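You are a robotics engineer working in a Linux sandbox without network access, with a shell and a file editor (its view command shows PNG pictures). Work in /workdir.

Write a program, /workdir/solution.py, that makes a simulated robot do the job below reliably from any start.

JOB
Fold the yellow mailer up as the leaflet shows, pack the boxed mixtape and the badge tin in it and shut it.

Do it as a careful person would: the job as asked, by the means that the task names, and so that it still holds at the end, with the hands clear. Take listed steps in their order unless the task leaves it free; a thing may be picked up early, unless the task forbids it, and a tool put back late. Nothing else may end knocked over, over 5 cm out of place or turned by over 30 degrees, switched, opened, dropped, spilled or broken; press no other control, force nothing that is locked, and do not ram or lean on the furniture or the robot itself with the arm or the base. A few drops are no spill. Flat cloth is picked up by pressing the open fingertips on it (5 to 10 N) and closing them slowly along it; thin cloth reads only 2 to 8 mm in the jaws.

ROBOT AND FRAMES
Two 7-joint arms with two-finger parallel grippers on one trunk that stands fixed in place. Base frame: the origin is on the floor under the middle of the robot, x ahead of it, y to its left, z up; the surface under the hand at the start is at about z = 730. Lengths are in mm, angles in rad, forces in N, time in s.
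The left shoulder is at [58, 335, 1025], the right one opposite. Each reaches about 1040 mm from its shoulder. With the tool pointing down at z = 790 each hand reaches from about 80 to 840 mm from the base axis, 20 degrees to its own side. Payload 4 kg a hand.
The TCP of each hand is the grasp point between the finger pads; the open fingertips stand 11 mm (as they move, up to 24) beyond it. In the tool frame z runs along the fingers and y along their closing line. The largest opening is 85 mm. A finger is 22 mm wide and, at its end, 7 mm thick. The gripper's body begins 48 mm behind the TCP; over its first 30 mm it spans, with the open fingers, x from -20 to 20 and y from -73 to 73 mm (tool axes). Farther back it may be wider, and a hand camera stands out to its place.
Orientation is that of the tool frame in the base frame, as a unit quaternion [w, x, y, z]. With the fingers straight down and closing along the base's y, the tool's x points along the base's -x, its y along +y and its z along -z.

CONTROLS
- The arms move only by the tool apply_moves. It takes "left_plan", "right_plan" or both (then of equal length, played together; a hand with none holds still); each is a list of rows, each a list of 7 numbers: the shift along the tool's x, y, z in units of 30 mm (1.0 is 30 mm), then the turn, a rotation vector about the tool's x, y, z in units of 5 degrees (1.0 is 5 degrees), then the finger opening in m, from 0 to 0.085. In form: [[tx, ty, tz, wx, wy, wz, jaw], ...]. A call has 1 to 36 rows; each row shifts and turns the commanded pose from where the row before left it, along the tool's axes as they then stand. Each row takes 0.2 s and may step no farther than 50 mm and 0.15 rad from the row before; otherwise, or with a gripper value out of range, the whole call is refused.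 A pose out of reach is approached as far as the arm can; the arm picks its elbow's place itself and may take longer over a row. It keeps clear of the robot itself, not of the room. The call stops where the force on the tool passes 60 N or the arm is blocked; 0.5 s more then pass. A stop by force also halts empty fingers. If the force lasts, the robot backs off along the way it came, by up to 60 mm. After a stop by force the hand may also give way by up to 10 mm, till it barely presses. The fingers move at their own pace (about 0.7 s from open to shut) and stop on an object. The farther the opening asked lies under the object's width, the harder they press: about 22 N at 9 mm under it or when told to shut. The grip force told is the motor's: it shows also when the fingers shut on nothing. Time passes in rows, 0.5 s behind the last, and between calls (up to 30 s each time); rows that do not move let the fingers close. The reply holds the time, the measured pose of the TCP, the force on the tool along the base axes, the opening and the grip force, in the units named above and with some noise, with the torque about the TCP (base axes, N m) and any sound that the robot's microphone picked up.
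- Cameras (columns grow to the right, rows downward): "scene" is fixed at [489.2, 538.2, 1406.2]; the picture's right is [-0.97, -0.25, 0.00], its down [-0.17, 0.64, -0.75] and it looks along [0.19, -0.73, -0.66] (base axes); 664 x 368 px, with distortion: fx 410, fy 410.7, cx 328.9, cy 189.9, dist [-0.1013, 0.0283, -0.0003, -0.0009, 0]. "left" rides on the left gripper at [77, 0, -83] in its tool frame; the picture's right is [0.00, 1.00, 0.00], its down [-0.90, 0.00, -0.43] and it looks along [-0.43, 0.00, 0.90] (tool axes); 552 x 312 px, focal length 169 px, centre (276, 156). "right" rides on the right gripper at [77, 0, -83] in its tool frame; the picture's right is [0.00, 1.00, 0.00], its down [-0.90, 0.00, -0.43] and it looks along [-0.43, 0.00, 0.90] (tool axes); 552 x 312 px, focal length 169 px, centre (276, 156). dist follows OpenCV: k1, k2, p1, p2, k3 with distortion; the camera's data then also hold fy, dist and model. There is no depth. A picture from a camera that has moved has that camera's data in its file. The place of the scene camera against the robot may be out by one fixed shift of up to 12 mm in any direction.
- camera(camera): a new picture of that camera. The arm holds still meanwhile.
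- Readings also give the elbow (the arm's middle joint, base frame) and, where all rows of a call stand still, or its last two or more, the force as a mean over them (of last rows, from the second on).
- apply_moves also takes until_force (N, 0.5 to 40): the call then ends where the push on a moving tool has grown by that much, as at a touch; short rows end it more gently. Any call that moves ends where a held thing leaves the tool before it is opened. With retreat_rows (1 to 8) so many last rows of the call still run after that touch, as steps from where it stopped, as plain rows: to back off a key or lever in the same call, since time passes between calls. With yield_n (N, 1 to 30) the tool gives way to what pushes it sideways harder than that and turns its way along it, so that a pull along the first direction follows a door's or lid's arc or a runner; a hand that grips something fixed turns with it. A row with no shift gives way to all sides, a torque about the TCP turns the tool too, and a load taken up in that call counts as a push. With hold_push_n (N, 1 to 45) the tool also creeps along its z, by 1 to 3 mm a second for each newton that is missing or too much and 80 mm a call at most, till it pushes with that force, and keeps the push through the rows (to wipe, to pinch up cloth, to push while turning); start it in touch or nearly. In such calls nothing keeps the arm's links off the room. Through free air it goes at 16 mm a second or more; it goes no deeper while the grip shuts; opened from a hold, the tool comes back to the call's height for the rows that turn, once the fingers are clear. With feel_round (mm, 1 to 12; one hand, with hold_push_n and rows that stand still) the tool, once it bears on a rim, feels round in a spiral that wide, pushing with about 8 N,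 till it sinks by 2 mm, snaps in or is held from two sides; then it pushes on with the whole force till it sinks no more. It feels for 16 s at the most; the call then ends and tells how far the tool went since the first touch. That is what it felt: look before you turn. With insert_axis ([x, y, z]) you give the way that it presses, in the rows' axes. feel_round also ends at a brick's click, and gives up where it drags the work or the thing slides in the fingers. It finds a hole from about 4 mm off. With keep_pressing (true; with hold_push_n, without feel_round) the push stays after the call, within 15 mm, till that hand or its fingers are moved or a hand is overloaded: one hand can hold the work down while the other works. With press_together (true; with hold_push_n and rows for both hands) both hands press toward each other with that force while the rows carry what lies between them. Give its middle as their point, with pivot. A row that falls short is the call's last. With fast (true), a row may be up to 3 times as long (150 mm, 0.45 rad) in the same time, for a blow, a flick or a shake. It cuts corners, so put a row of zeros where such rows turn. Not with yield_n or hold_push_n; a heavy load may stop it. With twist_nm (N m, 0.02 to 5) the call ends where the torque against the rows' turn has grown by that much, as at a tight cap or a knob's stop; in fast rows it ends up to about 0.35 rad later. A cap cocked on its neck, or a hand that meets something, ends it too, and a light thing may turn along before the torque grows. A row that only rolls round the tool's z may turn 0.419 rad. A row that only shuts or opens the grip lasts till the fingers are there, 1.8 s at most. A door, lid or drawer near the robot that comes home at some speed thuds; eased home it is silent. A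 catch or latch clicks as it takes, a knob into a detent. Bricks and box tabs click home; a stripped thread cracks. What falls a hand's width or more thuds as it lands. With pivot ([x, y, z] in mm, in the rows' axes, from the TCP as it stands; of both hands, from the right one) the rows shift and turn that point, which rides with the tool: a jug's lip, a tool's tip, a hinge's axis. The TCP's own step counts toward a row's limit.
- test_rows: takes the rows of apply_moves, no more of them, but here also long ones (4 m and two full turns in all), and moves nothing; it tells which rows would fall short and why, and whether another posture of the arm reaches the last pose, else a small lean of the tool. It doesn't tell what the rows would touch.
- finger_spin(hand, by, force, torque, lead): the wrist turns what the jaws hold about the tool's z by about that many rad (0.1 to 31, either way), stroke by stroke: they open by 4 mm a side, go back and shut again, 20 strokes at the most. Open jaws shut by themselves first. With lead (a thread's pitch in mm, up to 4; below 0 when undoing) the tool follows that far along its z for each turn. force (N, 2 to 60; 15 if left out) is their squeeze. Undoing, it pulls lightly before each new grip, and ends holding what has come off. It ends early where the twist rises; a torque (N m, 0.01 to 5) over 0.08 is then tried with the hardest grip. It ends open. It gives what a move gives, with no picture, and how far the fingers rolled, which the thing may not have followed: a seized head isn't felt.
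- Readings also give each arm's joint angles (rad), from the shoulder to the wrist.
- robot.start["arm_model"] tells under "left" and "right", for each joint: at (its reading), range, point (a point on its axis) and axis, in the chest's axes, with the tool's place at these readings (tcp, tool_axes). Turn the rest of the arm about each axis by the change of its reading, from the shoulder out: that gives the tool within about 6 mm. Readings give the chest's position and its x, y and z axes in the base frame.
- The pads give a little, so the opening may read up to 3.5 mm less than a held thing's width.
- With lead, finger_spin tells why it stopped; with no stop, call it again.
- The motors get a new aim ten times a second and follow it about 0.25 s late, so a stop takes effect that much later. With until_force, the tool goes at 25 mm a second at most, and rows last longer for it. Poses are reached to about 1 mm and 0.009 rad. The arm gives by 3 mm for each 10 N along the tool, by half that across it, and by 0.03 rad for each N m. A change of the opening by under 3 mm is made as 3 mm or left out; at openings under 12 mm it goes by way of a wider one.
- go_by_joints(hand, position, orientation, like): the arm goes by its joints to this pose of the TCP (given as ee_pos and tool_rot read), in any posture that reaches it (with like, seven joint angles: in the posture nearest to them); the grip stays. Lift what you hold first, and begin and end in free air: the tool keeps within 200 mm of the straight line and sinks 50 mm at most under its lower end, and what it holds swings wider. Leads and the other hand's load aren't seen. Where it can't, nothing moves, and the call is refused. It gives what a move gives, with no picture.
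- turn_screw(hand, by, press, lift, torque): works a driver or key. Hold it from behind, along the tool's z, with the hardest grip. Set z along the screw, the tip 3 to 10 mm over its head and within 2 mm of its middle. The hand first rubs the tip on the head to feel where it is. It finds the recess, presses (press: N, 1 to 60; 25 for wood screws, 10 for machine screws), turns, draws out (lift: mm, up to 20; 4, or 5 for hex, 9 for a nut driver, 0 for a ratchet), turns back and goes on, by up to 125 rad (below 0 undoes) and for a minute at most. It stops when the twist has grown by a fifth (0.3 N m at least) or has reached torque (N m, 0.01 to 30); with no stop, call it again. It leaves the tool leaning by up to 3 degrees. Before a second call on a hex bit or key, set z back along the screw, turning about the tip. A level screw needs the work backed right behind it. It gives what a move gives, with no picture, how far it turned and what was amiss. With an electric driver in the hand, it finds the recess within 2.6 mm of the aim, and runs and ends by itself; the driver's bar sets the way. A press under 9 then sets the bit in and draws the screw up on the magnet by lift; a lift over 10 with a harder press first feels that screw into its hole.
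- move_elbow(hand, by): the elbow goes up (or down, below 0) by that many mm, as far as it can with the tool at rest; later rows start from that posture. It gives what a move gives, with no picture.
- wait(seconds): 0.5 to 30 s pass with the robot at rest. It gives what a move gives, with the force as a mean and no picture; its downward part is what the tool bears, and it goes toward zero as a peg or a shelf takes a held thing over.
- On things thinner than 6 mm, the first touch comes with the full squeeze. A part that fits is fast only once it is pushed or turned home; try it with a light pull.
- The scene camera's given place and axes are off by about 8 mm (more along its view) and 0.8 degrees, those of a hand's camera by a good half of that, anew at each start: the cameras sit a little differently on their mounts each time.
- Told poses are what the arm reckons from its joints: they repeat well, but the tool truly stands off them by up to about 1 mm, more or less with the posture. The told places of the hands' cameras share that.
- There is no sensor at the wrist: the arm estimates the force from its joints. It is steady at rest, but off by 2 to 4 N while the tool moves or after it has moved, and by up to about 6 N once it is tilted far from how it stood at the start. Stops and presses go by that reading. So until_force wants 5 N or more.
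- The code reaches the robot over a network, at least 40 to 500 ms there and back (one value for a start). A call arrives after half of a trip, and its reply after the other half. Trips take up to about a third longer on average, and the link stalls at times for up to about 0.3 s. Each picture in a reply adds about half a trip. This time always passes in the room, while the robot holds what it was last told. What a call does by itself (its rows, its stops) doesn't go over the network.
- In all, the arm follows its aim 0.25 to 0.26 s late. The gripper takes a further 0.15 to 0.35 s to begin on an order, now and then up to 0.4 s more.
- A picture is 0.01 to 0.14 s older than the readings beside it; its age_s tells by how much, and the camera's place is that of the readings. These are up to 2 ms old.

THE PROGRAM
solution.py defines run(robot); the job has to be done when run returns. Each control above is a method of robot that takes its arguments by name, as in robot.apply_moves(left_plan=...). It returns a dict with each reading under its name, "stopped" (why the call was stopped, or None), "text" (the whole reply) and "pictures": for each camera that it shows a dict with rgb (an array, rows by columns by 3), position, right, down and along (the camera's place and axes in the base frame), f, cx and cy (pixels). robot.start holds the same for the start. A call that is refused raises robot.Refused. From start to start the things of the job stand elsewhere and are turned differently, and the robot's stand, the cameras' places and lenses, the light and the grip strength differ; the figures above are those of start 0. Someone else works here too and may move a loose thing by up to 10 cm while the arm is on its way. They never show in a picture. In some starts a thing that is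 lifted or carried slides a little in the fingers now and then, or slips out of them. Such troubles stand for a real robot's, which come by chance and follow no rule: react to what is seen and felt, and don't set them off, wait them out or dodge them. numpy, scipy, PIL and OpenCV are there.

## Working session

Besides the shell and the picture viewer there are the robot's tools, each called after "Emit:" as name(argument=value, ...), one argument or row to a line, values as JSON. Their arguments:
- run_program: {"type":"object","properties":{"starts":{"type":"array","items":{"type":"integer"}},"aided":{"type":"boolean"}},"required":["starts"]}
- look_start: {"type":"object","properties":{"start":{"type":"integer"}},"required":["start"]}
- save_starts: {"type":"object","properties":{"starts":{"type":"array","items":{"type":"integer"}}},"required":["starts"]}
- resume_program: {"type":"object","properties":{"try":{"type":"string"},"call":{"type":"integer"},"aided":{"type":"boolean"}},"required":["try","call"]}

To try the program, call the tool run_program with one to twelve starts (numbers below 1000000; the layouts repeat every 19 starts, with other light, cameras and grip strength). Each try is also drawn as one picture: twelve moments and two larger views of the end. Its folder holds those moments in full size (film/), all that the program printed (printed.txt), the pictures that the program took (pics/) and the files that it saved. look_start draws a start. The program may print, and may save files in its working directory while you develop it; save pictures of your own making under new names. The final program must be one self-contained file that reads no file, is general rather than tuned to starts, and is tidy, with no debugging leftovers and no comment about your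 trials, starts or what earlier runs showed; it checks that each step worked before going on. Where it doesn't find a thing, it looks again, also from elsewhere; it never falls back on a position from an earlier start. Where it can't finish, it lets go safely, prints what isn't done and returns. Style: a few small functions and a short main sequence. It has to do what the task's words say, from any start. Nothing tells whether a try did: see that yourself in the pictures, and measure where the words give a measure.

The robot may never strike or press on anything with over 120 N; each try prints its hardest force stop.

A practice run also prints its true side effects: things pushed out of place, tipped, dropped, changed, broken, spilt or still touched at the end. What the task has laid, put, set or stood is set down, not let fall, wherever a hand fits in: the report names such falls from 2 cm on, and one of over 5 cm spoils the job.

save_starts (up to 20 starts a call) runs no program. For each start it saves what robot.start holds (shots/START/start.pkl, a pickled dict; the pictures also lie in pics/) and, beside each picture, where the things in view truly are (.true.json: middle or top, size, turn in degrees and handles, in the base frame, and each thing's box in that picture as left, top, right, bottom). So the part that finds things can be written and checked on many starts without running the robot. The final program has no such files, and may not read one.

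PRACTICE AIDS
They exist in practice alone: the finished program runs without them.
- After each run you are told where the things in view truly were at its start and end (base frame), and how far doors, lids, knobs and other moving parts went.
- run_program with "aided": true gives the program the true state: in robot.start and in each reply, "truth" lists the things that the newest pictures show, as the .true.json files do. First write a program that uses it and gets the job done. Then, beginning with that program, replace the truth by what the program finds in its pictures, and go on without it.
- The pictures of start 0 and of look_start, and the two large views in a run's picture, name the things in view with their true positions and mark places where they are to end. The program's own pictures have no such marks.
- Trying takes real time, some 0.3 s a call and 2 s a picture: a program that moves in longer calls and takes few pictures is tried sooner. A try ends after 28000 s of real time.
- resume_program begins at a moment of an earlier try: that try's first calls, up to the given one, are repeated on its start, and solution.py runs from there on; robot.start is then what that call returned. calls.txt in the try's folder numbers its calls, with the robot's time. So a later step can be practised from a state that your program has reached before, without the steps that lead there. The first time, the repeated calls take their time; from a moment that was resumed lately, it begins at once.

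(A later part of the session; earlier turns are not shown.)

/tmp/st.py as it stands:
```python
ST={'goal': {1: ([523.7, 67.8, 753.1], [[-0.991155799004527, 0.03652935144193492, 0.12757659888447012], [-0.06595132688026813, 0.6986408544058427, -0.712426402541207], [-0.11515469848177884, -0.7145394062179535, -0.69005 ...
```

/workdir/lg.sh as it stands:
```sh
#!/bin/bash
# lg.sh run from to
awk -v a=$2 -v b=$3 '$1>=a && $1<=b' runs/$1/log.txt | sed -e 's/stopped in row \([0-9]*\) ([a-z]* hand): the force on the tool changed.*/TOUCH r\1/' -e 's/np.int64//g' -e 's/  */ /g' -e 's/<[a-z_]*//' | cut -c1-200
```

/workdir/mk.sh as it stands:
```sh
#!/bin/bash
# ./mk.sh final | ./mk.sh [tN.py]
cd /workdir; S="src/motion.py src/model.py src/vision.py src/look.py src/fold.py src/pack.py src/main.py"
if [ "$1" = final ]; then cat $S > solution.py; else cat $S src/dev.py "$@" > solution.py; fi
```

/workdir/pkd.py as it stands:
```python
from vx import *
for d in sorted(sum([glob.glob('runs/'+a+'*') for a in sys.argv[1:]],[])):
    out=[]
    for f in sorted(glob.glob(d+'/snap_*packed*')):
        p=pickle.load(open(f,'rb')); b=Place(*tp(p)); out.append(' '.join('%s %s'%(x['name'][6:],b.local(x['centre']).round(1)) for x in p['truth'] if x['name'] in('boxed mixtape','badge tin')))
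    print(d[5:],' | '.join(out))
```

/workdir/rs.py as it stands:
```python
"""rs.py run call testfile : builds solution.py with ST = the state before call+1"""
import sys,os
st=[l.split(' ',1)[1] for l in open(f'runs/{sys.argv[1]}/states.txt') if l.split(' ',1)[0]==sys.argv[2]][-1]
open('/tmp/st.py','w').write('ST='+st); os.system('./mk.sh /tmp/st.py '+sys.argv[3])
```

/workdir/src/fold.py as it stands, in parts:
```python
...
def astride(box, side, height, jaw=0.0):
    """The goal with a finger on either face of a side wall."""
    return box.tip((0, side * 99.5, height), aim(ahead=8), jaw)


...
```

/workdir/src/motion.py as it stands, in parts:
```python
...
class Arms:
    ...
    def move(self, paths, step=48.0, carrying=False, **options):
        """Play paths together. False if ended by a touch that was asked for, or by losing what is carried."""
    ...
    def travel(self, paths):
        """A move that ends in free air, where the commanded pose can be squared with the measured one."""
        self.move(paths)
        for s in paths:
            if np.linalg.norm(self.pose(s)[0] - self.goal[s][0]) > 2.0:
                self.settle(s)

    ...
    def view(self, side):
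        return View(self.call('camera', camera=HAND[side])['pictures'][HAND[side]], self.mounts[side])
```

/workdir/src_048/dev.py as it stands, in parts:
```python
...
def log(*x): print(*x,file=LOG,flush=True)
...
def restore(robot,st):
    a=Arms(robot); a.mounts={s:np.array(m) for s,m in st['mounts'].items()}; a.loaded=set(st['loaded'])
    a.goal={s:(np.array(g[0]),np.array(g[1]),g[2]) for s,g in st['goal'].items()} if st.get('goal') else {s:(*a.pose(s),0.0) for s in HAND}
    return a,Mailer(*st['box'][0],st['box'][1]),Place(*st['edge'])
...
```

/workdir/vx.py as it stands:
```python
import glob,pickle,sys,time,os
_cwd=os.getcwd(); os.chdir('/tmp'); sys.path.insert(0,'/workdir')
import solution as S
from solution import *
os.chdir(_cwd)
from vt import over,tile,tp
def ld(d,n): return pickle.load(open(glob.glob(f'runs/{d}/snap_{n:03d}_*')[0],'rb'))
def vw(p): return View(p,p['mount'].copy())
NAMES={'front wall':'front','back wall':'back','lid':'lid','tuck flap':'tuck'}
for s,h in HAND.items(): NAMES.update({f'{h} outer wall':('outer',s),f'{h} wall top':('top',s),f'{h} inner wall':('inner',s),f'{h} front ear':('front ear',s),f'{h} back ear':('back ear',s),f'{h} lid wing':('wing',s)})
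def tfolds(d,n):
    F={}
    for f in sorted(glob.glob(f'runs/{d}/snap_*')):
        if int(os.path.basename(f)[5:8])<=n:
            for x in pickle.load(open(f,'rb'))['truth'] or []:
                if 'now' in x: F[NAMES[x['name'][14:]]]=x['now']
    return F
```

Emit:
run_program(
  starts=[2,3,18,5,6,8,10,11],
  aided=true,
)

```text
start 2: the program ran to its end; ended at 280 s after 121 calls; force stops 0; side effects: none; picture: runs/051_start2/film.png
truly, at the start (base frame, mm): yellow mailer middle [594.0, -140.0, 731.0], turned -111.0 degrees; boxed mixtape middle [813.0, 123.0, 764.0], turned -87.0 degrees; yellow mailer inside top [598.0, -141.0, 733.0], turned -111.0 degrees; badge tin middle [763.0, -424.0, 740.0], turned -53.0 degrees
truly, at the end (base frame, mm): yellow mailer middle [502.0, -125.0, 731.0], turned -83.0 degrees; boxed mixtape middle [673.0, 384.0, 738.0], turned -88.0 degrees; yellow mailer inside top [506.0, -124.0, 733.0], turned -83.0 degrees; badge tin middle [763.0, -424.0, 740.0], turned -53.0 degrees; yellow mailer right lid wing middle [571.0, -227.0, 833.0], turned to 1.1 degrees (shut 90.0, open 0.0); yellow mailer tuck flap middle [562.0, -118.0, 903.0], turned to -1.0 degrees (shut 90.0, open 0.0); yellow mailer right inner wall middle [517.0, -242.0, 781.0], turned to 64.6 degrees (shut 90.0, open 0.0); yellow mailer right wall top middle [519.0, -264.0, 767.0], turned to 48.9 degrees (shut 90.0, open 0.0); yellow mailer lid middle [558.0, -118.0, 831.0], turned to -0.2 degrees (shut 90.0, open 0.0); yellow mailer right front ear middle [484.0, -229.0, 755.0], turned to 85.5 degrees (shut 90.0, open 0.0); yellow mailer right back ear middle [545.0, -222.0, 755.0], turned to 84.2 degrees (shut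 90.0, open 0.0); yellow mailer right outer wall middle [517.0, -246.0, 748.0], turned to 41.0 degrees (shut 90.0, open 0.0); yellow mailer front wall middle [449.0, -131.0, 756.0], turned to 87.9 degrees (shut 90.0, open 0.0); yellow mailer back wall middle [555.0, -118.0, 756.0], turned to 87.9 degrees (shut 90.0, open 0.0); yellow mailer left lid wing middle [546.0, -9.0, 833.0], turned to -1.8 degrees (shut 90.0, open 0.0); yellow mailer left wall top middle [490.0, -25.0, 780.0], turned to 92.0 degrees (shut 90.0, open 0.0)
truly, parts that move: yellow mailer left front ear turns from 90 (shut) to 0 (open) degrees: -0 at the start, -60.6 to 169.1 on the way, 89.4 at the end; yellow mailer left inner wall turns from 90 (shut) to 0 (open) degrees: 0 at the start, 0 to 108.9 on the way, 87.1 at the end; yellow mailer left wall top turns from 90 (shut) to 0 (open) degrees: 0 at the start, 0 to 93.5 on the way, 92 at the end; yellow mailer left outer wall turns from 90 (shut) to 0 (open) degrees: 0 at the start, 0 to 90.6 on the way, 89.4 at the end; yellow mailer front wall turns from 90 (shut) to 0 (open) degrees: 0 at the start, -0.8 to 155.4 on the way, 87.9 at the end; yellow mailer left back ear turns from 90 (shut) to 0 (open) degrees: 0 at the start, -46.9 to 159.8 on the way, 89.4 at the end; yellow mailer right front ear turns from 90 (shut) to 0 (open) degrees: -0 at the start, -60.6 to 166.8 on the way, 85.5 at the end; yellow mailer right outer wall turns from 90 (shut) to 0 (open) degrees: 0 at the start, 0 to 90.5 on the way, 41 at the end
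Stopped: a side wall has sprung open. Not done: fold the mailer, pack the mixtape, pack the badge tin, shut the mailer.

start 3: the program ran to its end; ended at 410 s after 221 calls; force stops 0; side effects: none; picture: runs/051_start3/film.png
truly, at the start (base frame, mm): yellow mailer middle [634.0, 4.0, 731.0], turned -110.0 degrees; boxed mixtape middle [691.0, 276.0, 764.0], turned -58.0 degrees; yellow mailer inside top [638.0, 2.0, 733.0], turned -110.0 degrees; badge tin middle [747.0, -341.0, 740.0], turned -85.0 degrees
truly, at the end (base frame, mm): yellow mailer inside top [557.0, 3.0, 733.0], turned -87.0 degrees; yellow mailer left wall top middle [547.0, 103.0, 780.0], turned to 92.1 degrees (shut 90.0, open 0.0); yellow mailer right wall top middle [558.0, -97.0, 780.0], turned to 92.3 degrees (shut 90.0, open 0.0); yellow mailer left outer wall middle [547.0, 106.0, 756.0], turned to 89.4 degrees (shut 90.0, open 0.0); yellow mailer left lid wing middle [547.0, 95.0, 762.0], turned to 89.9 degrees (shut 90.0, open 0.0); yellow mailer right outer wall middle [558.0, -101.0, 756.0], turned to 89.4 degrees (shut 90.0, open 0.0); yellow mailer right inner wall middle [558.0, -94.0, 756.0], turned to 86.9 degrees (shut 90.0, open 0.0); yellow mailer right lid wing middle [557.0, -85.0, 763.0], turned to 102.3 degrees (shut 90.0, open 0.0); yellow mailer lid middle [553.0, 3.0, 780.0], turned to 89.5 degrees (shut 90.0, open 0.0); yellow mailer tuck flap middle [503.0, 0.0, 758.0], turned to 90.0 degrees (shut 90.0, open 0.0); yellow mailer front wall middle [500.0, 0.0, 756.0], turned to 89.0 degrees (shut 90.0, open 0.0); yellow mailer back wall middle [604.0, 5.0, 756.0], turned to 91.4 degrees (shut 90.0, open 0.0)
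truly, parts that move: yellow mailer left front ear turns from 90 (shut) to 0 (open) degrees: -0 at the start, -61.6 to 169 on the way, 89.4 at the end; yellow mailer front wall turns from 90 (shut) to 0 (open) degrees: 0 at the start, -0.8 to 155.6 on the way, 89 at the end; yellow mailer left outer wall turns from 90 (shut) to 0 (open) degrees: 0 at the start, 0 to 90.5 on the way, 89.4 at the end; yellow mailer left wall top turns from 90 (shut) to 0 (open) degrees: 0 at the start, 0 to 93.8 on the way, 92.1 at the end; yellow mailer left inner wall turns from 90 (shut) to 0 (open) degrees: 0 at the start, 0 to 106.7 on the way, 87.1 at the end; yellow mailer left back ear turns from 90 (shut) to 0 (open) degrees: 0 at the start, -47.2 to 161.8 on the way, 89.5 at the end; yellow mailer right front ear turns from 90 (shut) to 0 (open) degrees: -0 at the start, -61.6 to 166.5 on the way, 89.4 at the end; yellow mailer back wall turns from 90 (shut) to 0 (open) degrees: -0 at the start, -0.4 to 152.5 on the way, 91.4 at the end

start 18: the program ran to its end; ended at 434 s after 217 calls; force stops 0; side effects: none; picture: runs/051_start18/film.png
truly, at the start (base frame, mm): yellow mailer middle [628.0, 31.0, 731.0], turned -92.0 degrees; boxed mixtape middle [604.0, 289.0, 764.0], turned -55.0 degrees; yellow mailer inside top [632.0, 31.0, 733.0], turned -92.0 degrees; badge tin middle [822.0, -286.0, 740.0], turned -93.0 degrees; yellow mailer left front ear middle [557.0, 157.0, 731.0], turned to -0.0 degrees (shut 90.0, open 0.0); yellow mailer left wall top middle [634.0, 187.0, 731.0], turned to 0.0 degrees (shut 90.0, open 0.0); yellow mailer left inner wall middle [635.0, 214.0, 731.0], turned to 0.0 degrees (shut 90.0, open 0.0);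 yellow mailer left outer wall middle [633.0, 159.0, 731.0], turned to 0.0 degrees (shut 90.0, open 0.0); yellow mailer front wall middle [551.0, 34.0, 731.0], turned to 0.0 degrees (shut 90.0, open 0.0); yellow mailer left back ear middle [708.0, 151.0, 731.0], turned to 0.0 degrees (shut 90.0, open 0.0); yellow mailer back wall middle [705.0, 28.0, 731.0], turned to -0.0 degrees (shut 90.0, open 0.0); yellow mailer left lid wing middle [786.0, 135.0, 731.0], turned to 0.0 degrees (shut 90.0, open 0.0); yellow mailer right front ear middle [548.0, -88.0, 731.0], turned to -0.0 degrees (shut 90.0, open 0.0)
truly, at the end (base frame, mm): yellow mailer inside top [563.0, 5.0, 733.0], turned -89.0 degrees; yellow mailer left wall top middle [557.0, 105.0, 780.0], turned to 91.9 degrees (shut 90.0, open 0.0); yellow mailer right wall top middle [561.0, -95.0, 781.0], turned to 89.4 degrees (shut 90.0, open 0.0); yellow mailer left outer wall middle [557.0, 108.0, 756.0], turned to 89.4 degrees (shut 90.0, open 0.0); yellow mailer left lid wing middle [557.0, 97.0, 761.0], turned to 89.8 degrees (shut 90.0, open 0.0); yellow mailer right outer wall middle [561.0, -99.0, 756.0], turned to 89.4 degrees (shut 90.0, open 0.0); yellow mailer right inner wall middle [561.0, -91.0, 757.0], turned to 89.8 degrees (shut 90.0, open 0.0); yellow mailer right lid wing middle [561.0, -83.0, 762.0], turned to 102.4 degrees (shut 90.0, open 0.0); yellow mailer lid middle [559.0, 5.0, 779.0], turned to 90.5 degrees (shut 90.0, open 0.0); yellow mailer tuck flap middle [509.0, 4.0, 756.0], turned to 89.0 degrees (shut 90.0, open 0.0); yellow mailer front wall middle [506.0, 4.0, 756.0], turned to 89.1 degrees (shut 90.0, open 0.0); yellow mailer back wall middle [611.0, 6.0, 756.0], turned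 to 91.4 degrees (shut 90.0, open 0.0)
truly, parts that move: yellow mailer left front ear turns from 90 (shut) to 0 (open) degrees: -0 at the start, -65.4 to 167.2 on the way, 89.4 at the end; yellow mailer left wall top turns from 90 (shut) to 0 (open) degrees: 0 at the start, 0 to 93.7 on the way, 91.9 at the end; yellow mailer left inner wall turns from 90 (shut) to 0 (open) degrees: 0 at the start, 0 to 110.2 on the way, 87.3 at the end; yellow mailer left outer wall turns from 90 (shut) to 0 (open) degrees: 0 at the start, 0 to 90.6 on the way, 89.4 at the end; yellow mailer front wall turns from 90 (shut) to 0 (open) degrees: 0 at the start, -0.8 to 156.8 on the way, 89.1 at the end; yellow mailer left back ear turns from 90 (shut) to 0 (open) degrees: 0 at the start, -47 to 162.7 on the way, 89.5 at the end; yellow mailer back wall turns from 90 (shut) to 0 (open) degrees: -0 at the start, -0.4 to 152.5 on the way, 91.4 at the end; yellow mailer left lid wing turns from 90 (shut) to 0 (open) degrees: 0 at the start, -4.5 to 166.2 on the way, 89.8 at the end

start 5: the program ran to its end; ended at 461 s after 214 calls; force stops 0; side effects: none; picture: runs/051_start5/film.png
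truly, at the start (base frame, mm): yellow mailer middle [609.0, -90.0, 731.0], turned -86.0 degrees; boxed mixtape middle [705.0, 257.0, 764.0], turned -105.0 degrees; yellow mailer inside top [613.0, -90.0, 733.0], turned -86.0 degrees; badge tin middle [773.0, -296.0, 740.0], turned -113.0 degrees; yellow mailer right inner wall middle [622.0, -273.0, 731.0], turned to 0.0 degrees (shut 90.0, open 0.0); yellow mailer right front ear middle [543.0, -218.0, 731.0], turned to -0.0 degrees (shut 90.0, open 0.0); yellow mailer right wall top middle [620.0, -246.0, 731.0], turned to 0.0 degrees (shut 90.0, open 0.0); yellow mailer right outer wall middle [618.0, -218.0, 731.0], turned to 0.0 degrees (shut 90.0, open 0.0); yellow mailer right back ear middle [694.0, -207.0, 731.0], turned to 0.0 degrees (shut 90.0, open 0.0); yellow mailer front wall middle [533.0, -96.0, 731.0], turned to 0.0 degrees (shut 90.0, open 0.0); yellow mailer right lid wing middle [770.0, -189.0, 731.0], turned to 0.0 degrees (shut 90.0, open 0.0); yellow mailer back wall middle [686.0, -85.0, 731.0], turned to -0.0 degrees (shut 90.0, open 0.0); yellow mailer lid middle [762.0, -79.0, 731.0], turned to -0.0 degrees (shut 90.0, open 0.0); yellow mailer left front ear middle [525.0, 27.0, 731.0], turned to -0.0 degrees (shut 90.0, open 0.0)
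truly, at the end (base frame, mm): yellow mailer inside top [559.0, 3.0, 733.0], turned -89.0 degrees; yellow mailer left wall top middle [553.0, 104.0, 780.0], turned to 91.8 degrees (shut 90.0, open 0.0); yellow mailer right wall top middle [557.0, -97.0, 780.0], turned to 92.6 degrees (shut 90.0, open 0.0); yellow mailer left outer wall middle [553.0, 107.0, 756.0], turned to 89.4 degrees (shut 90.0, open 0.0); yellow mailer left lid wing middle [553.0, 96.0, 761.0], turned to 89.1 degrees (shut 90.0, open 0.0); yellow mailer right outer wall middle [557.0, -100.0, 756.0], turned to 89.4 degrees (shut 90.0, open 0.0); yellow mailer right inner wall middle [557.0, -93.0, 756.0], turned to 86.6 degrees (shut 90.0, open 0.0); yellow mailer right lid wing middle [556.0, -85.0, 761.0], turned to 102.6 degrees (shut 90.0, open 0.0); yellow mailer lid middle [555.0, 3.0, 778.0], turned to 90.9 degrees (shut 90.0, open 0.0); yellow mailer front wall middle [502.0, 2.0, 756.0], turned to 89.0 degrees (shut 90.0, open 0.0); yellow mailer tuck flap middle [505.0, 2.0, 755.0], turned to 88.6 degrees (shut 90.0, open 0.0); yellow mailer back wall middle [607.0, 4.0, 756.0], turned to 91.5 degrees (shut 90.0, open 0.0)
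truly, parts that move: yellow mailer right inner wall turns from 90 (shut) to 0 (open) degrees: 0 at the start, 0 to 110 on the way, 86.6 at the end; yellow mailer right front ear turns from 90 (shut) to 0 (open) degrees: -0 at the start, -62.9 to 167 on the way, 89.4 at the end; yellow mailer right wall top turns from 90 (shut) to 0 (open) degrees: 0 at the start, 0 to 94 on the way, 92.6 at the end; yellow mailer right outer wall turns from 90 (shut) to 0 (open) degrees: 0 at the start, 0 to 90.6 on the way, 89.4 at the end; yellow mailer right back ear turns from 90 (shut) to 0 (open) degrees: 0 at the start, -51.8 to 160.9 on the way, 89.5 at the end; yellow mailer front wall turns from 90 (shut) to 0 (open) degrees: 0 at the start, -0.7 to 156 on the way, 89 at the end; yellow mailer right lid wing turns from 90 (shut) to 0 (open) degrees: 0 at the start, 0 to 172 on the way, 102.6 at the end; yellow mailer back wall turns from 90 (shut) to 0 (open) degrees: -0 at the start, -0.4 to 152.6 on the way, 91.5 at the end

start 6: the program ran to its end; ended at 432 s after 216 calls; force stops 0; side effects: none; picture: runs/051_start6/film.png
truly, at the start (base frame, mm): yellow mailer middle [587.0, 86.0, 731.0], turned -81.0 degrees; boxed mixtape middle [788.0, 279.0, 764.0], turned -55.0 degrees; yellow mailer inside top [591.0, 86.0, 733.0], turned -81.0 degrees; badge tin middle [688.0, -223.0, 740.0], turned -74.0 degrees; yellow mailer right front ear middle [531.0, -47.0, 731.0], turned to -0.0 degrees (shut 90.0, open 0.0); yellow mailer right inner wall middle [615.0, -95.0, 731.0], turned to 0.0 degrees (shut 90.0, open 0.0); yellow mailer right wall top middle [611.0, -68.0, 731.0], turned to 0.0 degrees (shut 90.0, open 0.0); yellow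 mailer right outer wall middle [607.0, -41.0, 731.0], turned to 0.0 degrees (shut 90.0, open 0.0); yellow mailer right back ear middle [681.0, -24.0, 731.0], turned to 0.0 degrees (shut 90.0, open 0.0); yellow mailer front wall middle [511.0, 74.0, 731.0], turned to 0.0 degrees (shut 90.0, open 0.0); yellow mailer back wall middle [663.0, 98.0, 731.0], turned to -0.0 degrees (shut 90.0, open 0.0); yellow mailer right lid wing middle [756.0, 1.0, 731.0], turned to 0.0 degrees (shut 90.0, open 0.0); yellow mailer lid middle [738.0, 109.0, 731.0], turned to -0.0 degrees (shut 90.0, open 0.0); yellow mailer left front ear middle [493.0, 195.0, 731.0], turned to -0.0 degrees (shut 90.0, open 0.0); yellow mailer left outer wall middle [567.0, 212.0, 731.0], turned to 0.0 degrees (shut 90.0, open 0.0)
truly, at the end (base frame, mm): yellow mailer inside top [560.0, 6.0, 733.0], turned -88.0 degrees; yellow mailer left wall top middle [553.0, 106.0, 780.0], turned to 92.2 degrees (shut 90.0, open 0.0); yellow mailer right wall top middle [559.0, -94.0, 780.0], turned to 92.7 degrees (shut 90.0, open 0.0); yellow mailer left outer wall middle [553.0, 109.0, 756.0], turned to 89.4 degrees (shut 90.0, open 0.0); yellow mailer left lid wing middle [553.0, 98.0, 761.0], turned to 88.9 degrees (shut 90.0, open 0.0); yellow mailer right outer wall middle [559.0, -98.0, 756.0], turned to 89.4 degrees (shut 90.0, open 0.0); yellow mailer right inner wall middle [559.0, -90.0, 756.0], turned to 86.5 degrees (shut 90.0, open 0.0); yellow mailer right lid wing middle [559.0, -82.0, 762.0], turned to 102.4 degrees (shut 90.0, open 0.0); yellow mailer lid middle [557.0, 6.0, 779.0], turned to 90.4 degrees (shut 90.0, open 0.0); yellow mailer tuck flap middle [506.0, 4.0, 756.0], turned to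 89.1 degrees (shut 90.0, open 0.0); yellow mailer front wall middle [503.0, 4.0, 756.0], turned to 89.1 degrees (shut 90.0, open 0.0); yellow mailer back wall middle [608.0, 7.0, 756.0], turned to 91.4 degrees (shut 90.0, open 0.0)
truly, parts that move: yellow mailer right front ear turns from 90 (shut) to 0 (open) degrees: -0 at the start, -68.2 to 164.9 on the way, 89.4 at the end; yellow mailer right inner wall turns from 90 (shut) to 0 (open) degrees: 0 at the start, 0 to 109.6 on the way, 86.5 at the end; yellow mailer right wall top turns from 90 (shut) to 0 (open) degrees: 0 at the start, 0 to 94 on the way, 92.7 at the end; yellow mailer right outer wall turns from 90 (shut) to 0 (open) degrees: 0 at the start, 0 to 90.6 on the way, 89.4 at the end; yellow mailer right back ear turns from 90 (shut) to 0 (open) degrees: 0 at the start, -51.5 to 162.5 on the way, 89.5 at the end; yellow mailer front wall turns from 90 (shut) to 0 (open) degrees: 0 at the start, -0.9 to 157.6 on the way, 89.1 at the end; yellow mailer back wall turns from 90 (shut) to 0 (open) degrees: -0 at the start, -0.5 to 152.5 on the way, 91.4 at the end; yellow mailer right lid wing turns from 90 (shut) to 0 (open) degrees: 0 at the start, 0 to 172 on the way, 102.4 at the end

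start 8: the program ran to its end; ended at 510 s after 222 calls; force stops 0; side effects: none; picture: runs/051_start8/film.png
truly, at the start (base frame, mm): yellow mailer middle [603.0, -83.0, 731.0], turned -104.0 degrees; boxed mixtape middle [728.0, 288.0, 764.0], turned -72.0 degrees; yellow mailer inside top [607.0, -84.0, 733.0], turned -104.0 degrees; badge tin middle [664.0, -338.0, 740.0], turned -65.0 degrees; yellow mailer right inner wall middle [560.0, -261.0, 731.0], turned to 0.0 degrees (shut 90.0, open 0.0); yellow mailer right wall top middle [566.0, -234.0, 731.0], turned to 0.0 degrees (shut 90.0, open 0.0); yellow mailer right outer wall middle [573.0, -207.0, 731.0], turned to 0.0 degrees (shut 90.0, open 0.0); yellow mailer right front ear middle [501.0, -184.0, 731.0], turned to -0.0 degrees (shut 90.0, open 0.0); yellow mailer right back ear middle [648.0, -220.0, 731.0], turned to 0.0 degrees (shut 90.0, open 0.0); yellow mailer right lid wing middle [726.0, -226.0, 731.0], turned to 0.0 degrees (shut 90.0, open 0.0); yellow mailer front wall middle [528.0, -65.0, 731.0], turned to 0.0 degrees (shut 90.0, open 0.0); yellow mailer back wall middle [678.0, -101.0, 731.0], turned to -0.0 degrees (shut 90.0, open 0.0); yellow mailer lid middle [751.0, -119.0, 731.0], turned to -0.0 degrees (shut 90.0, open 0.0)
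truly, at the end (base frame, mm): yellow mailer inside top [560.0, 5.0, 733.0], turned -88.0 degrees; yellow mailer left wall top middle [552.0, 105.0, 780.0], turned to 91.4 degrees (shut 90.0, open 0.0); yellow mailer right wall top middle [560.0, -96.0, 780.0], turned to 93.2 degrees (shut 90.0, open 0.0); yellow mailer left outer wall middle [552.0, 108.0, 756.0], turned to 89.4 degrees (shut 90.0, open 0.0); yellow mailer left lid wing middle [552.0, 95.0, 761.0], turned to 93.0 degrees (shut 90.0, open 0.0); yellow mailer right outer wall middle [560.0, -99.0, 756.0], turned to 89.4 degrees (shut 90.0, open 0.0); yellow mailer right inner wall middle [560.0, -92.0, 756.0], turned to 85.9 degrees (shut 90.0, open 0.0); yellow mailer right lid wing middle [559.0, -84.0, 762.0], turned to 103.0 degrees (shut 90.0, open 0.0); yellow mailer lid middle [556.0, 4.0, 779.0], turned to 90.4 degrees (shut 90.0, open 0.0); yellow mailer tuck flap middle [506.0, 2.0, 756.0], turned to 89.1 degrees (shut 90.0, open 0.0); yellow mailer front wall middle [503.0, 2.0, 756.0], turned to 89.0 degrees (shut 90.0, open 0.0); yellow mailer back wall middle [608.0, 6.0, 756.0], turned to 91.5 degrees (shut 90.0, open 0.0)
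truly, parts that move: yellow mailer right inner wall turns from 90 (shut) to 0 (open) degrees: 0 at the start, 0 to 109.6 on the way, 85.9 at the end; yellow mailer right wall top turns from 90 (shut) to 0 (open) degrees: 0 at the start, 0 to 94.6 on the way, 93.2 at the end; yellow mailer right outer wall turns from 90 (shut) to 0 (open) degrees: 0 at the start, 0 to 90.5 on the way, 89.4 at the end; yellow mailer right front ear turns from 90 (shut) to 0 (open) degrees: -0 at the start, -64.9 to 165.3 on the way, 89.4 at the end; yellow mailer right back ear turns from 90 (shut) to 0 (open) degrees: 0 at the start, -50 to 163.9 on the way, 89.5 at the end; yellow mailer right lid wing turns from 90 (shut) to 0 (open) degrees: 0 at the start, 0 to 172 on the way, 103 at the end; yellow mailer front wall turns from 90 (shut) to 0 (open) degrees: 0 at the start, -1.1 to 156.6 on the way, 89 at the end; yellow mailer back wall turns from 90 (shut) to 0 (open) degrees: -0 at the start, -0.5 to 152.1 on the way, 91.5 at the end

start 10: the program ran to its end; ended at 468 s after 240 calls; force stops 0; side effects: none; picture: runs/051_start10/film.png
truly, at the start (base frame, mm): yellow mailer middle [597.0, -98.0, 731.0], turned -87.0 degrees; boxed mixtape middle [690.0, 230.0, 764.0], turned -59.0 degrees; yellow mailer inside top [601.0, -97.0, 733.0], turned -87.0 degrees; badge tin middle [811.0, -270.0, 740.0], turned -78.0 degrees
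truly, at the end (base frame, mm): yellow mailer inside top [560.0, 4.0, 733.0], turned -88.0 degrees; yellow mailer left wall top middle [552.0, 104.0, 780.0], turned to 91.1 degrees (shut 90.0, open 0.0); yellow mailer right wall top middle [560.0, -96.0, 780.0], turned to 92.8 degrees (shut 90.0, open 0.0); yellow mailer left outer wall middle [552.0, 107.0, 756.0], turned to 89.4 degrees (shut 90.0, open 0.0); yellow mailer left lid wing middle [552.0, 96.0, 762.0], turned to 91.2 degrees (shut 90.0, open 0.0); yellow mailer right outer wall middle [560.0, -99.0, 756.0], turned to 89.4 degrees (shut 90.0, open 0.0); yellow mailer right inner wall middle [560.0, -92.0, 756.0], turned to 86.3 degrees (shut 90.0, open 0.0); yellow mailer right lid wing middle [560.0, -84.0, 762.0], turned to 101.6 degrees (shut 90.0, open 0.0); yellow mailer lid middle [557.0, 4.0, 779.0], turned to 90.0 degrees (shut 90.0, open 0.0); yellow mailer tuck flap middle [506.0, 2.0, 757.0], turned to 89.5 degrees (shut 90.0, open 0.0); yellow mailer front wall middle [503.0, 2.0, 756.0], turned to 89.3 degrees (shut 90.0, open 0.0); yellow mailer back wall middle [608.0, 6.0, 756.0], turned to 91.2 degrees (shut 90.0, open 0.0)
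truly, parts that move: yellow mailer left inner wall turns from 90 (shut) to 0 (open) degrees: 0 at the start, 0 to 110.4 on the way, 88 at the end; yellow mailer left wall top turns from 90 (shut) to 0 (open) degrees: 0 at the start, 0 to 93.3 on the way, 91.1 at the end; yellow mailer left front ear turns from 90 (shut) to 0 (open) degrees: -0 at the start, -68.2 to 166.8 on the way, 89.4 at the end; yellow mailer left outer wall turns from 90 (shut) to 0 (open) degrees: 0 at the start, 0 to 90.6 on the way, 89.4 at the end; yellow mailer left back ear turns from 90 (shut) to 0 (open) degrees: 0 at the start, -47.2 to 161.6 on the way, 89.5 at the end; yellow mailer front wall turns from 90 (shut) to 0 (open) degrees: 0 at the start, -0.9 to 157.6 on the way, 89.3 at the end; yellow mailer left lid wing turns from 90 (shut) to 0 (open) degrees: 0 at the start, -3.6 to 167.5 on the way, 91.2 at the end; yellow mailer right front ear turns from 90 (shut) to 0 (open) degrees: -0 at the start, -68.2 to 164.9 on the way, 89.4 at the end

start 11: the program ran to its end; ended at 111 s after 68 calls; force stops 0; side effects: none; picture: runs/051_start11/film.png
truly, at the start (base frame, mm): yellow mailer middle [602.0, -96.0, 731.0], turned -81.0 degrees; boxed mixtape middle [692.0, 231.0, 764.0], turned -63.0 degrees; yellow mailer inside top [606.0, -95.0, 733.0], turned -81.0 degrees; badge tin middle [694.0, -392.0, 740.0], turned -82.0 degrees; yellow mailer left inner wall middle [573.0, 85.0, 731.0], turned to 0.0 degrees (shut 90.0, open 0.0); yellow mailer left wall top middle [577.0, 58.0, 731.0], turned to 0.0 degrees (shut 90.0, open 0.0); yellow mailer left outer wall middle [582.0, 31.0, 731.0], turned to 0.0 degrees (shut 90.0, open 0.0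); yellow mailer left front ear middle [508.0, 13.0, 731.0], turned to -0.0 degrees (shut 90.0, open 0.0); yellow mailer left back ear middle [657.0, 37.0, 731.0], turned to 0.0 degrees (shut 90.0, open 0.0); yellow mailer left lid wing middle [736.0, 36.0, 731.0], turned to 0.0 degrees (shut 90.0, open 0.0); yellow mailer front wall middle [526.0, -108.0, 731.0], turned to 0.0 degrees (shut 90.0, open 0.0); yellow mailer back wall middle [678.0, -84.0, 731.0], turned to -0.0 degrees (shut 90.0, open 0.0); yellow mailer lid middle [752.0, -72.0, 731.0], turned to -0.0 degrees (shut 90.0, open 0.0)
truly, at the end (base frame, mm): yellow mailer middle [602.0, -96.0, 731.0], turned -81.0 degrees; boxed mixtape middle [692.0, 231.0, 764.0], turned -63.0 degrees; yellow mailer inside top [606.0, -95.0, 733.0], turned -81.0 degrees; badge tin middle [694.0, -392.0, 740.0], turned -82.0 degrees; yellow mailer right front ear middle [546.0, -229.0, 731.0], turned to -0.0 degrees (shut 90.0, open 0.0); yellow mailer right inner wall middle [630.0, -277.0, 731.0], turned to 0.0 degrees (shut 90.0, open 0.0); yellow mailer right wall top middle [626.0, -250.0, 731.0], turned to 0.0 degrees (shut 90.0, open 0.0); yellow mailer right outer wall middle [622.0, -222.0, 731.0], turned to 0.0 degrees (shut 90.0, open 0.0); yellow mailer front wall middle [526.0, -108.0, 731.0], turned to 0.0 degrees (shut 90.0, open 0.0); yellow mailer right back ear middle [696.0, -205.0, 731.0], turned to 0.0 degrees (shut 90.0, open 0.0); yellow mailer left inner wall middle [573.0, 85.0, 731.0], turned to 0.0 degrees (shut 90.0, open 0.0); yellow mailer back wall middle [678.0, -84.0, 731.0], turned to -0.0 degrees (shut 90.0, open 0.0); yellow mailer left outer wall middle [582.0, 31.0, 731.0],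 turned to 0.0 degrees (shut 90.0, open 0.0); yellow mailer left front ear middle [508.0, 13.0, 731.0], turned to -0.0 degrees (shut 90.0, open 0.0); yellow mailer right lid wing middle [771.0, -180.0, 731.0], turned to 0.0 degrees (shut 90.0, open 0.0); yellow mailer left back ear middle [657.0, 37.0, 731.0], turned to 0.0 degrees (shut 90.0, open 0.0)
truly, parts that move: yellow mailer left inner wall turns from 90 (shut) to 0 (open) degrees: 0 at the start, 0 to 0 on the way, 0 at the end; yellow mailer left wall top turns from 90 (shut) to 0 (open) degrees: 0 at the start, 0 to 0 on the way, 0 at the end; yellow mailer left outer wall turns from 90 (shut) to 0 (open) degrees: 0 at the start, 0 to 0 on the way, 0 at the end; yellow mailer left front ear turns from 90 (shut) to 0 (open) degrees: -0 at the start, -0 to -0 on the way, -0 at the end; yellow mailer left back ear turns from 90 (shut) to 0 (open) degrees: 0 at the start, 0 to 0 on the way, 0 at the end; yellow mailer left lid wing turns from 90 (shut) to 0 (open) degrees: 0 at the start, 0 to 0 on the way, 0 at the end; yellow mailer front wall turns from 90 (shut) to 0 (open) degrees: 0 at the start, 0 to 0 on the way, 0 at the end; yellow mailer back wall turns from 90 (shut) to 0 (open) degrees: -0 at the start, -0 to -0 on the way, -0 at the end
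Stopped: could not set the mixtape aside. Not done: fold the mailer, pack the mixtape, pack the badge tin, shut the mailer.
```

```bash
cd /workdir; ./lg.sh 051_start11 0 24; echo; ./lg.sh 051_start2 62 125; for r in 3 18 5 6 8 10; do echo $r $(grep latch_wall runs/051_start$r/log.txt | grep -c "w0.0 F\[.*\] r z.* w0.0\|xx") $(grep -c heard runs/051_start$r/log.txt) $(grep -c latch_wall runs/051_start$r/log.txt); done; python pkd.py 051
```

```text
1 2s survey l z310 w85.1 F[ 0 -1 -2] r z279 w85.1 F[1 0 2] 
2 16s survey l z310 w85.1 F[ 1 -2 -2] r z310 w85.1 F[ 0 -1 0] 
3 18s survey l z297 w0.0 F[ 1 -1 0] r z298 w0.0 F[ 0 -1 1] 
6 23s survey l z236 w56.0 F[ 0 -2 -1] r z235 w55.7 F[1 1 0] 
8 THING run mixtape (array([692.3, 229.3, 25. ]), True, '1.00') ('true', [692.0, 231.0, 764.0], 27.0, 90)
9 30s lay_down l z188 w85.1 F[1 0 0] r z235 w55.7 F[ 1 1 -2] 
10 31s approach l z148 w85.1 F[ 0 -1 -1] r z235 w55.7 F[ 1 1 -2] 
11 THING approach mixtape (array([691. , 231.7, 26.9]), True, '0.99') ('true', [692.0, 231.0, 764.0], 27.0, 90)
12 33s approach l z99 w85.1 F[ 1 -1 1] r z235 w55.7 F[ 1 1 -2] 
13 THING approach mixtape None ('true', [692.0, 231.0, 764.0], 27.0, 90)
14 36s find l z199 w85.1 F[ 1 -1 -2] r z235 w55.7 F[ 2 1 -1] 
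15 37s find l z221 w85.1 F[ 1 -2 -1] r z235 w55.7 F[ 2 1 -2] 
16 THING find mixtape (array([690.5, 231.7, 26.7]), True, '0.99') ('true', [692.0, 231.0, 764.0], 27.0, 90)
17 40s lay_down l z188 w85.1 F[ 0 -1 -1] r z235 w55.7 F[ 2 1 -2] 
18 42s approach l z149 w85.1 F[ 0 -1 -1] r z235 w56.0 F[ 3 0 -1] 
19 THING approach mixtape (array([690.8, 231.8, 26.9]), True, '0.99') ('true', [692.0, 231.0, 764.0], 27.0, 90)
20 44s approach l z101 w85.1 F[ 1 -1 -1] r z235 w56.0 F[ 3 0 -1] 
21 THING approach mixtape None ('true', [692.0, 231.0, 764.0], 27.0, 90)
22 47s find l z199 w85.1 F[1 0 0] r z235 w56.0 F[ 2 0 -1] 
23 49s find l z221 w85.1 F[ 0 0 -2] r z235 w56.0 F[ 2 0 -1] 
24 THING find mixtape (array([690.5, 231.7, 26.6]), True, '0.99') ('true', [692.0, 231.0, 764.0], 27.0, 90)

62 154s inspect l z6 w0.0 F[-3 0 32] r z205 w0.0 F[2 0 0] 
63 BOX inspect [513.2 -4.4 0.5] moved [-0.3 0.3 -0.4] m0.996 err [-1. 0.9 -0. ] {'back': 87, 'front': 88, 'Lwing': -1}
64 156s raise_side l z6 w0.0 F[-3 0 32] r z-19 w0.0 F[2 1 1] 
65 159s raise_side l z6 w0.0 F[-3 0 32] r z82 w0.0 F[ 2 -2 1] 
66 165s roll_wall l z6 w0.0 F[-2 2 32] r z17 w9.1 F[ 1 -3 7] 
67 166s latch_wall l z6 w0.0 F[-3 2 32] r z24 w20.3 F[ 0 2 -1] 
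68 169s latch_wall l z6 w0.0 F[-2 1 32] r z24 w9.1 F[-6 -6 25] 
69 172s latch_wall l z6 w0.0 F[-3 2 32] r z64 w24.0 F[1 0 0] 
70 174s latch_wall l z6 w0.0 F[-2 1 31] r z54 w0.0 F[-7 -5 34] 
71 175s latch_wall l z6 w0.0 F[-2 2 32] r z62 w0.0 F[ 2 -1 0] 
72 176s latch_wall l z6 w0.0 F[-2 2 32] r z62 w24.0 F[2 0 0] 
73 178s latch_wall l z6 w0.0 F[-2 2 32] r z24 w20.0 F[1 0 0] 
74 181s latch_wall l z6 w0.0 F[-2 2 32] r z24 w9.1 F[-7 -7 27] 
75 184s latch_wall l z6 w0.0 F[-2 2 32] r z65 w24.0 F[ 1 -1 -2] 
76 186s latch_wall l z6 w0.0 F[-2 1 31] r z54 w0.0 F[-5 -6 33] 
77 187s latch_wall l z6 w0.0 F[-2 2 32] r z62 w0.0 F[ 1 -1 -1] 
78 188s latch_wall l z6 w0.0 F[-2 2 32] r z62 w24.0 F[ 1 -1 -1] 
79 191s latch_wall l z6 w0.0 F[-2 2 32] r z24 w20.0 F[1 0 1] 
80 193s latch_wall l z6 w0.0 F[-2 2 32] r z25 w9.1 F[-4 -7 28] 
81 197s latch_wall l z6 w0.0 F[-2 2 32] r z64 w24.0 F[ 2 0 -1] 
82 199s latch_wall l z6 w0.0 F[-2 2 31] r z54 w0.0 F[-7 -6 35] 
83 199s latch_wall l z6 w0.0 F[-2 2 32] r z62 w0.0 F[ 0 -1 0] 
84 201s latch_wall l z6 w0.0 F[-2 2 32] r z62 w24.0 F[0 0 0] 
85 202s fold_side_wall l z6 w0.0 F[-2 2 32] r z80 w0.0 F[ 0 0 -1] 
86 205s inspect l z6 w0.0 F[-2 2 32] r z205 w0.0 F[2 1 0] 
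87 BOX inspect [513.5 -4.3 0.8] moved [0.3 0.1 0.3] m0.997 err [-1.3 1. 0.3] {'front': 86, 'RBe': 90, 'Rinner': 108}
88 208s leave_floor l z61 w0.0 F[-3 -2 1] r z204 w0.0 F[ 0 0 -1] 
89 213s hold_floor l z61 w0.0 F[-1 -2 0] r z15 w0.0 F[ 1 0 -1] 
90 214s hold_floor l z61 w0.0 F[ 0 -1 0] r z7 w0.0 F[0 1 0] TOUCH r4
91 216s hold_floor l z62 w0.0 F[ 0 -1 0] r z5 w0.0 F[-3 -5 30] 
92 219s inspect l z205 w0.0 F[-2 0 -1] r z5 w0.0 F[-3 -4 30] 
93 BOX inspect [511.1 -4.9 0.3] moved [-2.4 -0.6 -0.5] m0.989 err [-2.5 0.7 0. ] {'RBe': 86, 'Rinner': 73, 'Router': 47, 'Rwall top': 50}
94 226s fold_ears l z10 w0.0 F[0 0 2] r z5 w0.0 F[-4 -5 30] 
95 227s fold_ears l z20 w0.0 F[-1 -3 1] r z5 w0.0 F[-3 -5 29] 
96 232s fold_ears l z10 w0.0 F[-1 0 1] r z5 w0.0 F[-3 -4 29] 
97 233s fold_ears l z20 w0.0 F[-2 -2 1] r z5 w0.0 F[-3 -5 29] 
98 236s inspect l z205 w0.0 F[-2 -1 0] r z5 w0.0 F[-2 -4 28] 
99 BOX inspect [512.1 -4.4 0.4] moved [1. 0.5 0.1] m0.990 err [-2.3 0.5 0.3] {'LBe': 85, 'LFe': 92}
100 239s raise_side l z-19 w0.0 F[-1 -1 1] r z5 w0.0 F[-2 -4 29] 
101 241s raise_side l z81 w0.0 F[-1 0 1] r z5 w0.0 F[-3 -5 30] 
102 247s roll_wall l z17 w9.6 F[-2 1 10] r z5 w0.0 F[-3 -4 30] 
103 249s latch_wall l z24 w20.0 F[-1 0 -1] r z5 w0.0 F[-3 -5 30] 
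104 251s latch_wall l z24 w9.6 F[-9 5 27] r z5 w0.0 F[-2 -5 29] 
105 254s latch_wall l z64 w24.0 F[-1 0 1] r z5 w0.0 F[-2 -4 29] 
106 256s latch_wall l z52 w0.0 F[-7 4 33] r z5 w0.0 F[-2 -4 29] [('heard', 'click, click')]
107 257s latch_wall l z61 w0.0 F[-1 -2 1] r z5 w0.0 F[-2 -5 30] 
108 258s latch_wall l z61 w24.0 F[ 0 -1 1] r z5 w0.0 F[-2 -5 30] 
109 260s fold_side_wall l z80 w0.0 F[-1 -1 0] r z5 w0.0 F[-2 -5 30] 
110 263s inspect l z204 w0.0 F[ 1 -1 2] r z5 w0.0 F[-2 -4 29] 
111 BOX inspect [513. -3.3 0.2] moved [ 0.8 1.1 -0.2] m0.989 err [-2.8 0.6 0.1] {'LBe': 89, 'Linner': 87, 'Lwall top': 92, 'RFe': 86}
112 265s leave_floor l z204 w0.0 F[-1 -2 0] r z56 w0.0 F[1 1 0] 
113 268s inspect l z204 w0.0 F[-1 0 0] r z204 w0.0 F[ 2 -1 0] 
115 BOX inspect [ 500.7 -123. 7.1] moved [ -12.2 -119.6 6.9] m0.999 err [-1.4 1.7 0. ] {('outer', -1): (40), ('top', -1): (33)} {'LFe': 89, 'Rinner': 65, 'Router': 41}
116 272s stand_clear l z204 w9.9 F[-1 0 0] r z204 w0.0 F[ 2 -1 0] 
117 273s stand_clear l z209 w9.9 F[-1 -2 0] r z204 w0.0 F[ 2 -1 0] 
118 276s stand_clear l z259 w84.8 F[ 0 -1 1] r z204 w0.0 F[ 2 -1 0] 
119 277s stand_clear l z259 w84.8 F[ 0 -1 2] r z204 w9.9 F[1 1 0] 
120 278s stand_clear l z259 w84.8 F[ 0 -1 2] r z209 w9.9 F[ 1 2 -1] 
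121 280s stand_clear l z259 w84.8 F[-1 -1 2] r z260 w84.8 F[1 0 0] 
3 4 2 12
18 4 2 12
5 4 2 12
6 4 2 12
8 4 2 12
10 4 2 12
051_start10 mixtape [ 3.7 28.7 11. ] tin [ 248.9 -272.5   10. ] | mixtape [ 3.7 28.7 11. ] tin [ 248.9 -272.5   10. ] | mixtape [ 3.8 28.3 11. ] tin [  3.3 -60.7  13. ] | mixtape [ 3.5 28.5 11. ] tin [  3.  -60.5  13. ]
051_start11 
051_start18 mixtape [ 4.5 30.4 11. ] tin [ 263.  -287.8   10. ] | mixtape [ 4.5 30.4 11. ] tin [ 263.  -287.8   10. ] | mixtape [ 4.8 30.  11. ] tin [  3.6 -55.   13. ] | mixtape [ 4.8 30.  11. ] tin [  3.6 -55.   13. ]
051_start2 
051_start3 mixtape [ 2.7 27.4 11. ] tin [ 187.  -342.9   10. ] | mixtape [ 2.7 27.4 11. ] tin [ 187.  -342.9   10. ] | mixtape [ 2.8 28.  11. ] tin [  2.4 -52.   13. ] | mixtape [ 2.8 28.  11. ] tin [  2.4 -52.   13. ]
051_start5 mixtape [ 3.8 27.7 11. ] tin [ 213.8 -296.7   10. ] | mixtape [ 3.8 27.7 11. ] tin [ 213.8 -296.7   10. ] | mixtape [ 3.8 28.3 11. ] tin [  1.4 -56.7  13. ] | mixtape [ 3.8 27.3 11. ] tin [  1.4 -56.7  13. ]
051_start6 mixtape [ 4.5 28.7 11. ] tin [ 128.3 -222.9   10. ] | mixtape [ 4.5 28.7 11. ] tin [ 128.3 -222.9   10. ] | mixtape [ 4.5 29.  11. ] tin [  2.3 -53.   13. ] | mixtape [ 4.5 29.  11. ] tin [  2.3 -53.   13. ]
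051_start8 mixtape [ 2.5 30.9 11. ] tin [ 103.8 -336.5   10. ] | mixtape [ 2.5 30.9 11. ] tin [ 103.8 -336.5   10. ] | mixtape [ 2.5 30.3 11. ] tin [  3.  -55.7  13. ] | mixtape [ 2.8 30.3 11. ] tin [  3.4 -55.7  13. ]
```

```bash
cd /workdir && cat > t13.py <<'E'
def run(robot):
    arms,box,edge=restore(robot,ST); side=-1
    def path(*heights, jaw=0.0):
        return {side: [astride(box, side, height, jaw) for height in heights]}
    def pk(t):
        arms.view(1); T=SEEN['now']; a=[T['yellow mailer right '+k]['now'] for k in('outer wall','wall top','inner wall')]; c=np.radians(np.cumsum(a))
        log('   ',t,a,'tab y %.2f z %.2f'%(103.2+np.cos(c)@[49.1,6.9,46.3],1.5+np.sin(c)@[49.1,6.9,46.3]), 'grip',arms.state['right_grip_force'])
    pk('start')
    arms.move(path(14,14,14,30,jaw=20)); pk('open')
    arms.move(path(30,30,30,30,30,30,jaw=6)); pk('pinch 6')
    for z in (24,18,12,6):
        arms.move(path(z,z,jaw=6),step=4); pk('z%d'%z)
    arms.travel(path(6,6,6,64,jaw=24)); pk('open')
    arms.move(path(62, 62, 62, 48, 42, 36, 36)); pk('press')
E
python rs.py 051_start2 66 t13.py
```

```text
(no output)
```

Emit:
resume_program(
  try="runs/051_start2",
  call=66,
  aided=true,
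)

```text
start 2: the program ran to its end; ended at 182 s after 17 calls; force stops 0; side effects: tape mailer is still touched; tape mailer right roll is still touched; picture: runs/052_start2/film.png
truly, at the start (base frame, mm): yellow mailer middle [594.0, -140.0, 731.0], turned -111.0 degrees; boxed mixtape middle [813.0, 123.0, 764.0], turned -87.0 degrees; yellow mailer inside top [598.0, -141.0, 733.0], turned -111.0 degrees; badge tin middle [763.0, -424.0, 740.0], turned -53.0 degrees
truly, at the end (base frame, mm): yellow mailer middle [515.0, -5.0, 731.0], turned -89.0 degrees; boxed mixtape middle [673.0, 384.0, 738.0], turned -88.0 degrees; yellow mailer inside top [519.0, -5.0, 733.0], turned -89.0 degrees; badge tin middle [763.0, -424.0, 740.0], turned -53.0 degrees; yellow mailer right wall top middle [516.0, -104.0, 780.0], turned to 93.8 degrees (shut 90.0, open 0.0); yellow mailer right inner wall middle [516.0, -102.0, 756.0], turned to 86.8 degrees (shut 90.0, open 0.0); yellow mailer right outer wall middle [516.0, -108.0, 756.0], turned to 90.6 degrees (shut 90.0, open 0.0); yellow mailer right front ear middle [485.0, -105.0, 755.0], turned to 90.1 degrees (shut 90.0, open 0.0); yellow mailer right back ear middle [547.0, -105.0, 755.0], turned to 90.1 degrees (shut 90.0, open 0.0); yellow mailer left outer wall middle [513.0, 123.0, 732.0], turned to 0.3 degrees (shut 90.0, open 0.0); yellow mailer right lid wing middle [571.0, -114.0, 833.0], turned to 1.1 degrees (shut 90.0, open 0.0); yellow mailer left back ear middle [576.0, 116.0, 754.0], turned to -22.8 degrees (shut 90.0, open 0.0); yellow mailer back wall middle [568.0, -4.0, 756.0], turned to 87.9 degrees (shut 90.0, open 0.0); yellow mailer left wall top middle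 [513.0, 151.0, 732.0], turned to 0.0 degrees (shut 90.0, open 0.0); yellow mailer left front ear middle [449.0, 114.0, 754.0], turned to -29.0 degrees (shut 90.0, open 0.0); yellow mailer front wall middle [461.0, -6.0, 756.0], turned to 87.9 degrees (shut 90.0, open 0.0)
truly, parts that move: yellow mailer left front ear turns from 90 (shut) to 0 (open) degrees: -0 at the start, -60.6 to -0 on the way, -29 at the end; yellow mailer left inner wall turns from 90 (shut) to 0 (open) degrees: 0 at the start, 0 to 0 on the way, 0 at the end; yellow mailer left wall top turns from 90 (shut) to 0 (open) degrees: 0 at the start, 0 to 0 on the way, 0 at the end; yellow mailer left outer wall turns from 90 (shut) to 0 (open) degrees: 0 at the start, 0 to 0.3 on the way, 0.3 at the end; yellow mailer front wall turns from 90 (shut) to 0 (open) degrees: 0 at the start, -0.8 to 155.4 on the way, 87.9 at the end; yellow mailer left back ear turns from 90 (shut) to 0 (open) degrees: 0 at the start, -46.9 to 0.1 on the way, -22.8 at the end; yellow mailer right front ear turns from 90 (shut) to 0 (open) degrees: -0 at the start, -60.6 to 166.8 on the way, 90.1 at the end; yellow mailer right outer wall turns from 90 (shut) to 0 (open) degrees: 0 at the start, 0 to 90.6 on the way, 90.6 at the end
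```

```bash
cd /workdir && cat runs/052_start2/log.txt | cut -c1-200; cat vx.py; ls runs/051_start11 | head -30
```

```text
    start [90.1, 68.3, 111.7] tab y 96.78 z 6.84 grip 41.7
2 167s run<_run_code l z6 w0.0 F[-3  2 32] r z30 w20.0 F[ 0 -1  0]  
    open [89.8, 69.5, 109.0] tab y 95.54 z 6.76 grip 0.1
4 170s run<_run_code l z6 w0.0 F[-2  2 32] r z30 w9.1 F[-1 -4  0]  
    pinch 6 [90.3, 69.1, 110.9] tab y 96.73 z 6.73 grip 27.8
6 171s run<_run_code l z6 w0.0 F[-2  2 32] r z30 w9.1 F[-4 -6 12]  
    z24 [90.4, 69.1, 110.9] tab y 96.72 z 6.72 grip 28.0
8 173s run<_run_code l z6 w0.0 F[-2  2 32] r z30 w9.1 F[-7 -8 24]  
    z18 [90.5, 69.3, 110.7] tab y 96.70 z 6.68 grip 28.3
10 175s run<_run_code l z6 w0.0 F[-2  2 32] r z22 w9.6 F[-3 -8 21]  [('heard', 'click, click')]
    z12 [90.5, 82.0, 98.4] tab y 96.66 z 5.20 grip 21.5
12 177s run<_run_code l z6 w0.0 F[-2  2 32] r z17 w9.6 F[-1 -6 21]  
    z6 [90.4, 82.1, 98.4] tab y 96.74 z 5.21 grip 19.5
14 180s run<_run_code l z6 w0.0 F[-2  2 32] r z64 w23.7 F[ 0 -1 -2]  
    open [89.5, 81.3, 97.7] tab y 95.61 z 5.42 grip 0.0
16 182s run<_run_code l z6 w0.0 F[-2  2 31] r z52 w0.0 F[-6 -5 32]  
    press [90.6, 93.8, 86.8] tab y 96.78 z 3.78 grip 31.9
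import glob,pickle,sys,time,os
_cwd=os.getcwd(); os.chdir('/tmp'); sys.path.insert(0,'/workdir')
import solution as S
from solution import *
os.chdir(_cwd)
from vt import over,tile,tp
def ld(d,n): return pickle.load(open(glob.glob(f'runs/{d}/snap_{n:03d}_*')[0],'rb'))
def vw(p): return View(p,p['mount'].copy())
NAMES={'front wall':'front','back wall':'back','lid':'lid','tuck flap':'tuck'}
for s,h in HAND.items(): NAMES.update({f'{h} outer wall':('outer',s),f'{h} wall top':('top',s),f'{h} inner wall':('inner',s),f'{h} front ear':('front ear',s),f'{h} back ear':('back ear',s),f'{h} lid wing':('wing',s)})
def tfolds(d,n):
    F={}
    for f in sorted(glob.glob(f'runs/{d}/snap_*')):
        if int(os.path.basename(f)[5:8])<=n:
            for x in pickle.load(open(f,'rb'))['truth'] or []:
                if 'now' in x: F[NAMES[x['name'][14:]]]=x['now']
    return F
calls.txt
film
film.png
log.txt
pics
printed.txt
snap_004_l_survey-run.pkl
snap_005_r_survey-run.pkl
snap_007_l_survey-run.pkl
snap_008_r_survey-run.pkl
snap_011_l_approach-lay_down.pkl
snap_013_l_approach-lay_down.pkl
snap_016_l_find-set_aside.pkl
snap_019_l_approach-lay_down.pkl
snap_021_l_approach-lay_down.pkl
snap_024_l_find-set_aside.pkl
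snap_027_l_approach-lay_down.pkl
snap_029_l_approach-lay_down.pkl
snap_032_l_find-set_aside.pkl
snap_035_l_approach-lay_down.pkl
snap_037_l_approach-lay_down.pkl
snap_040_l_find-set_aside.pkl
snap_043_l_approach-lay_down.pkl
snap_045_l_approach-lay_down.pkl
snap_048_l_find-set_aside.pkl
snap_051_l_approach-lay_down.pkl
snap_053_l_approach-lay_down.pkl
snap_056_l_find-set_aside.pkl
snap_059_l_approach-lay_down.pkl
snap_061_l_approach-lay_down.pkl
```

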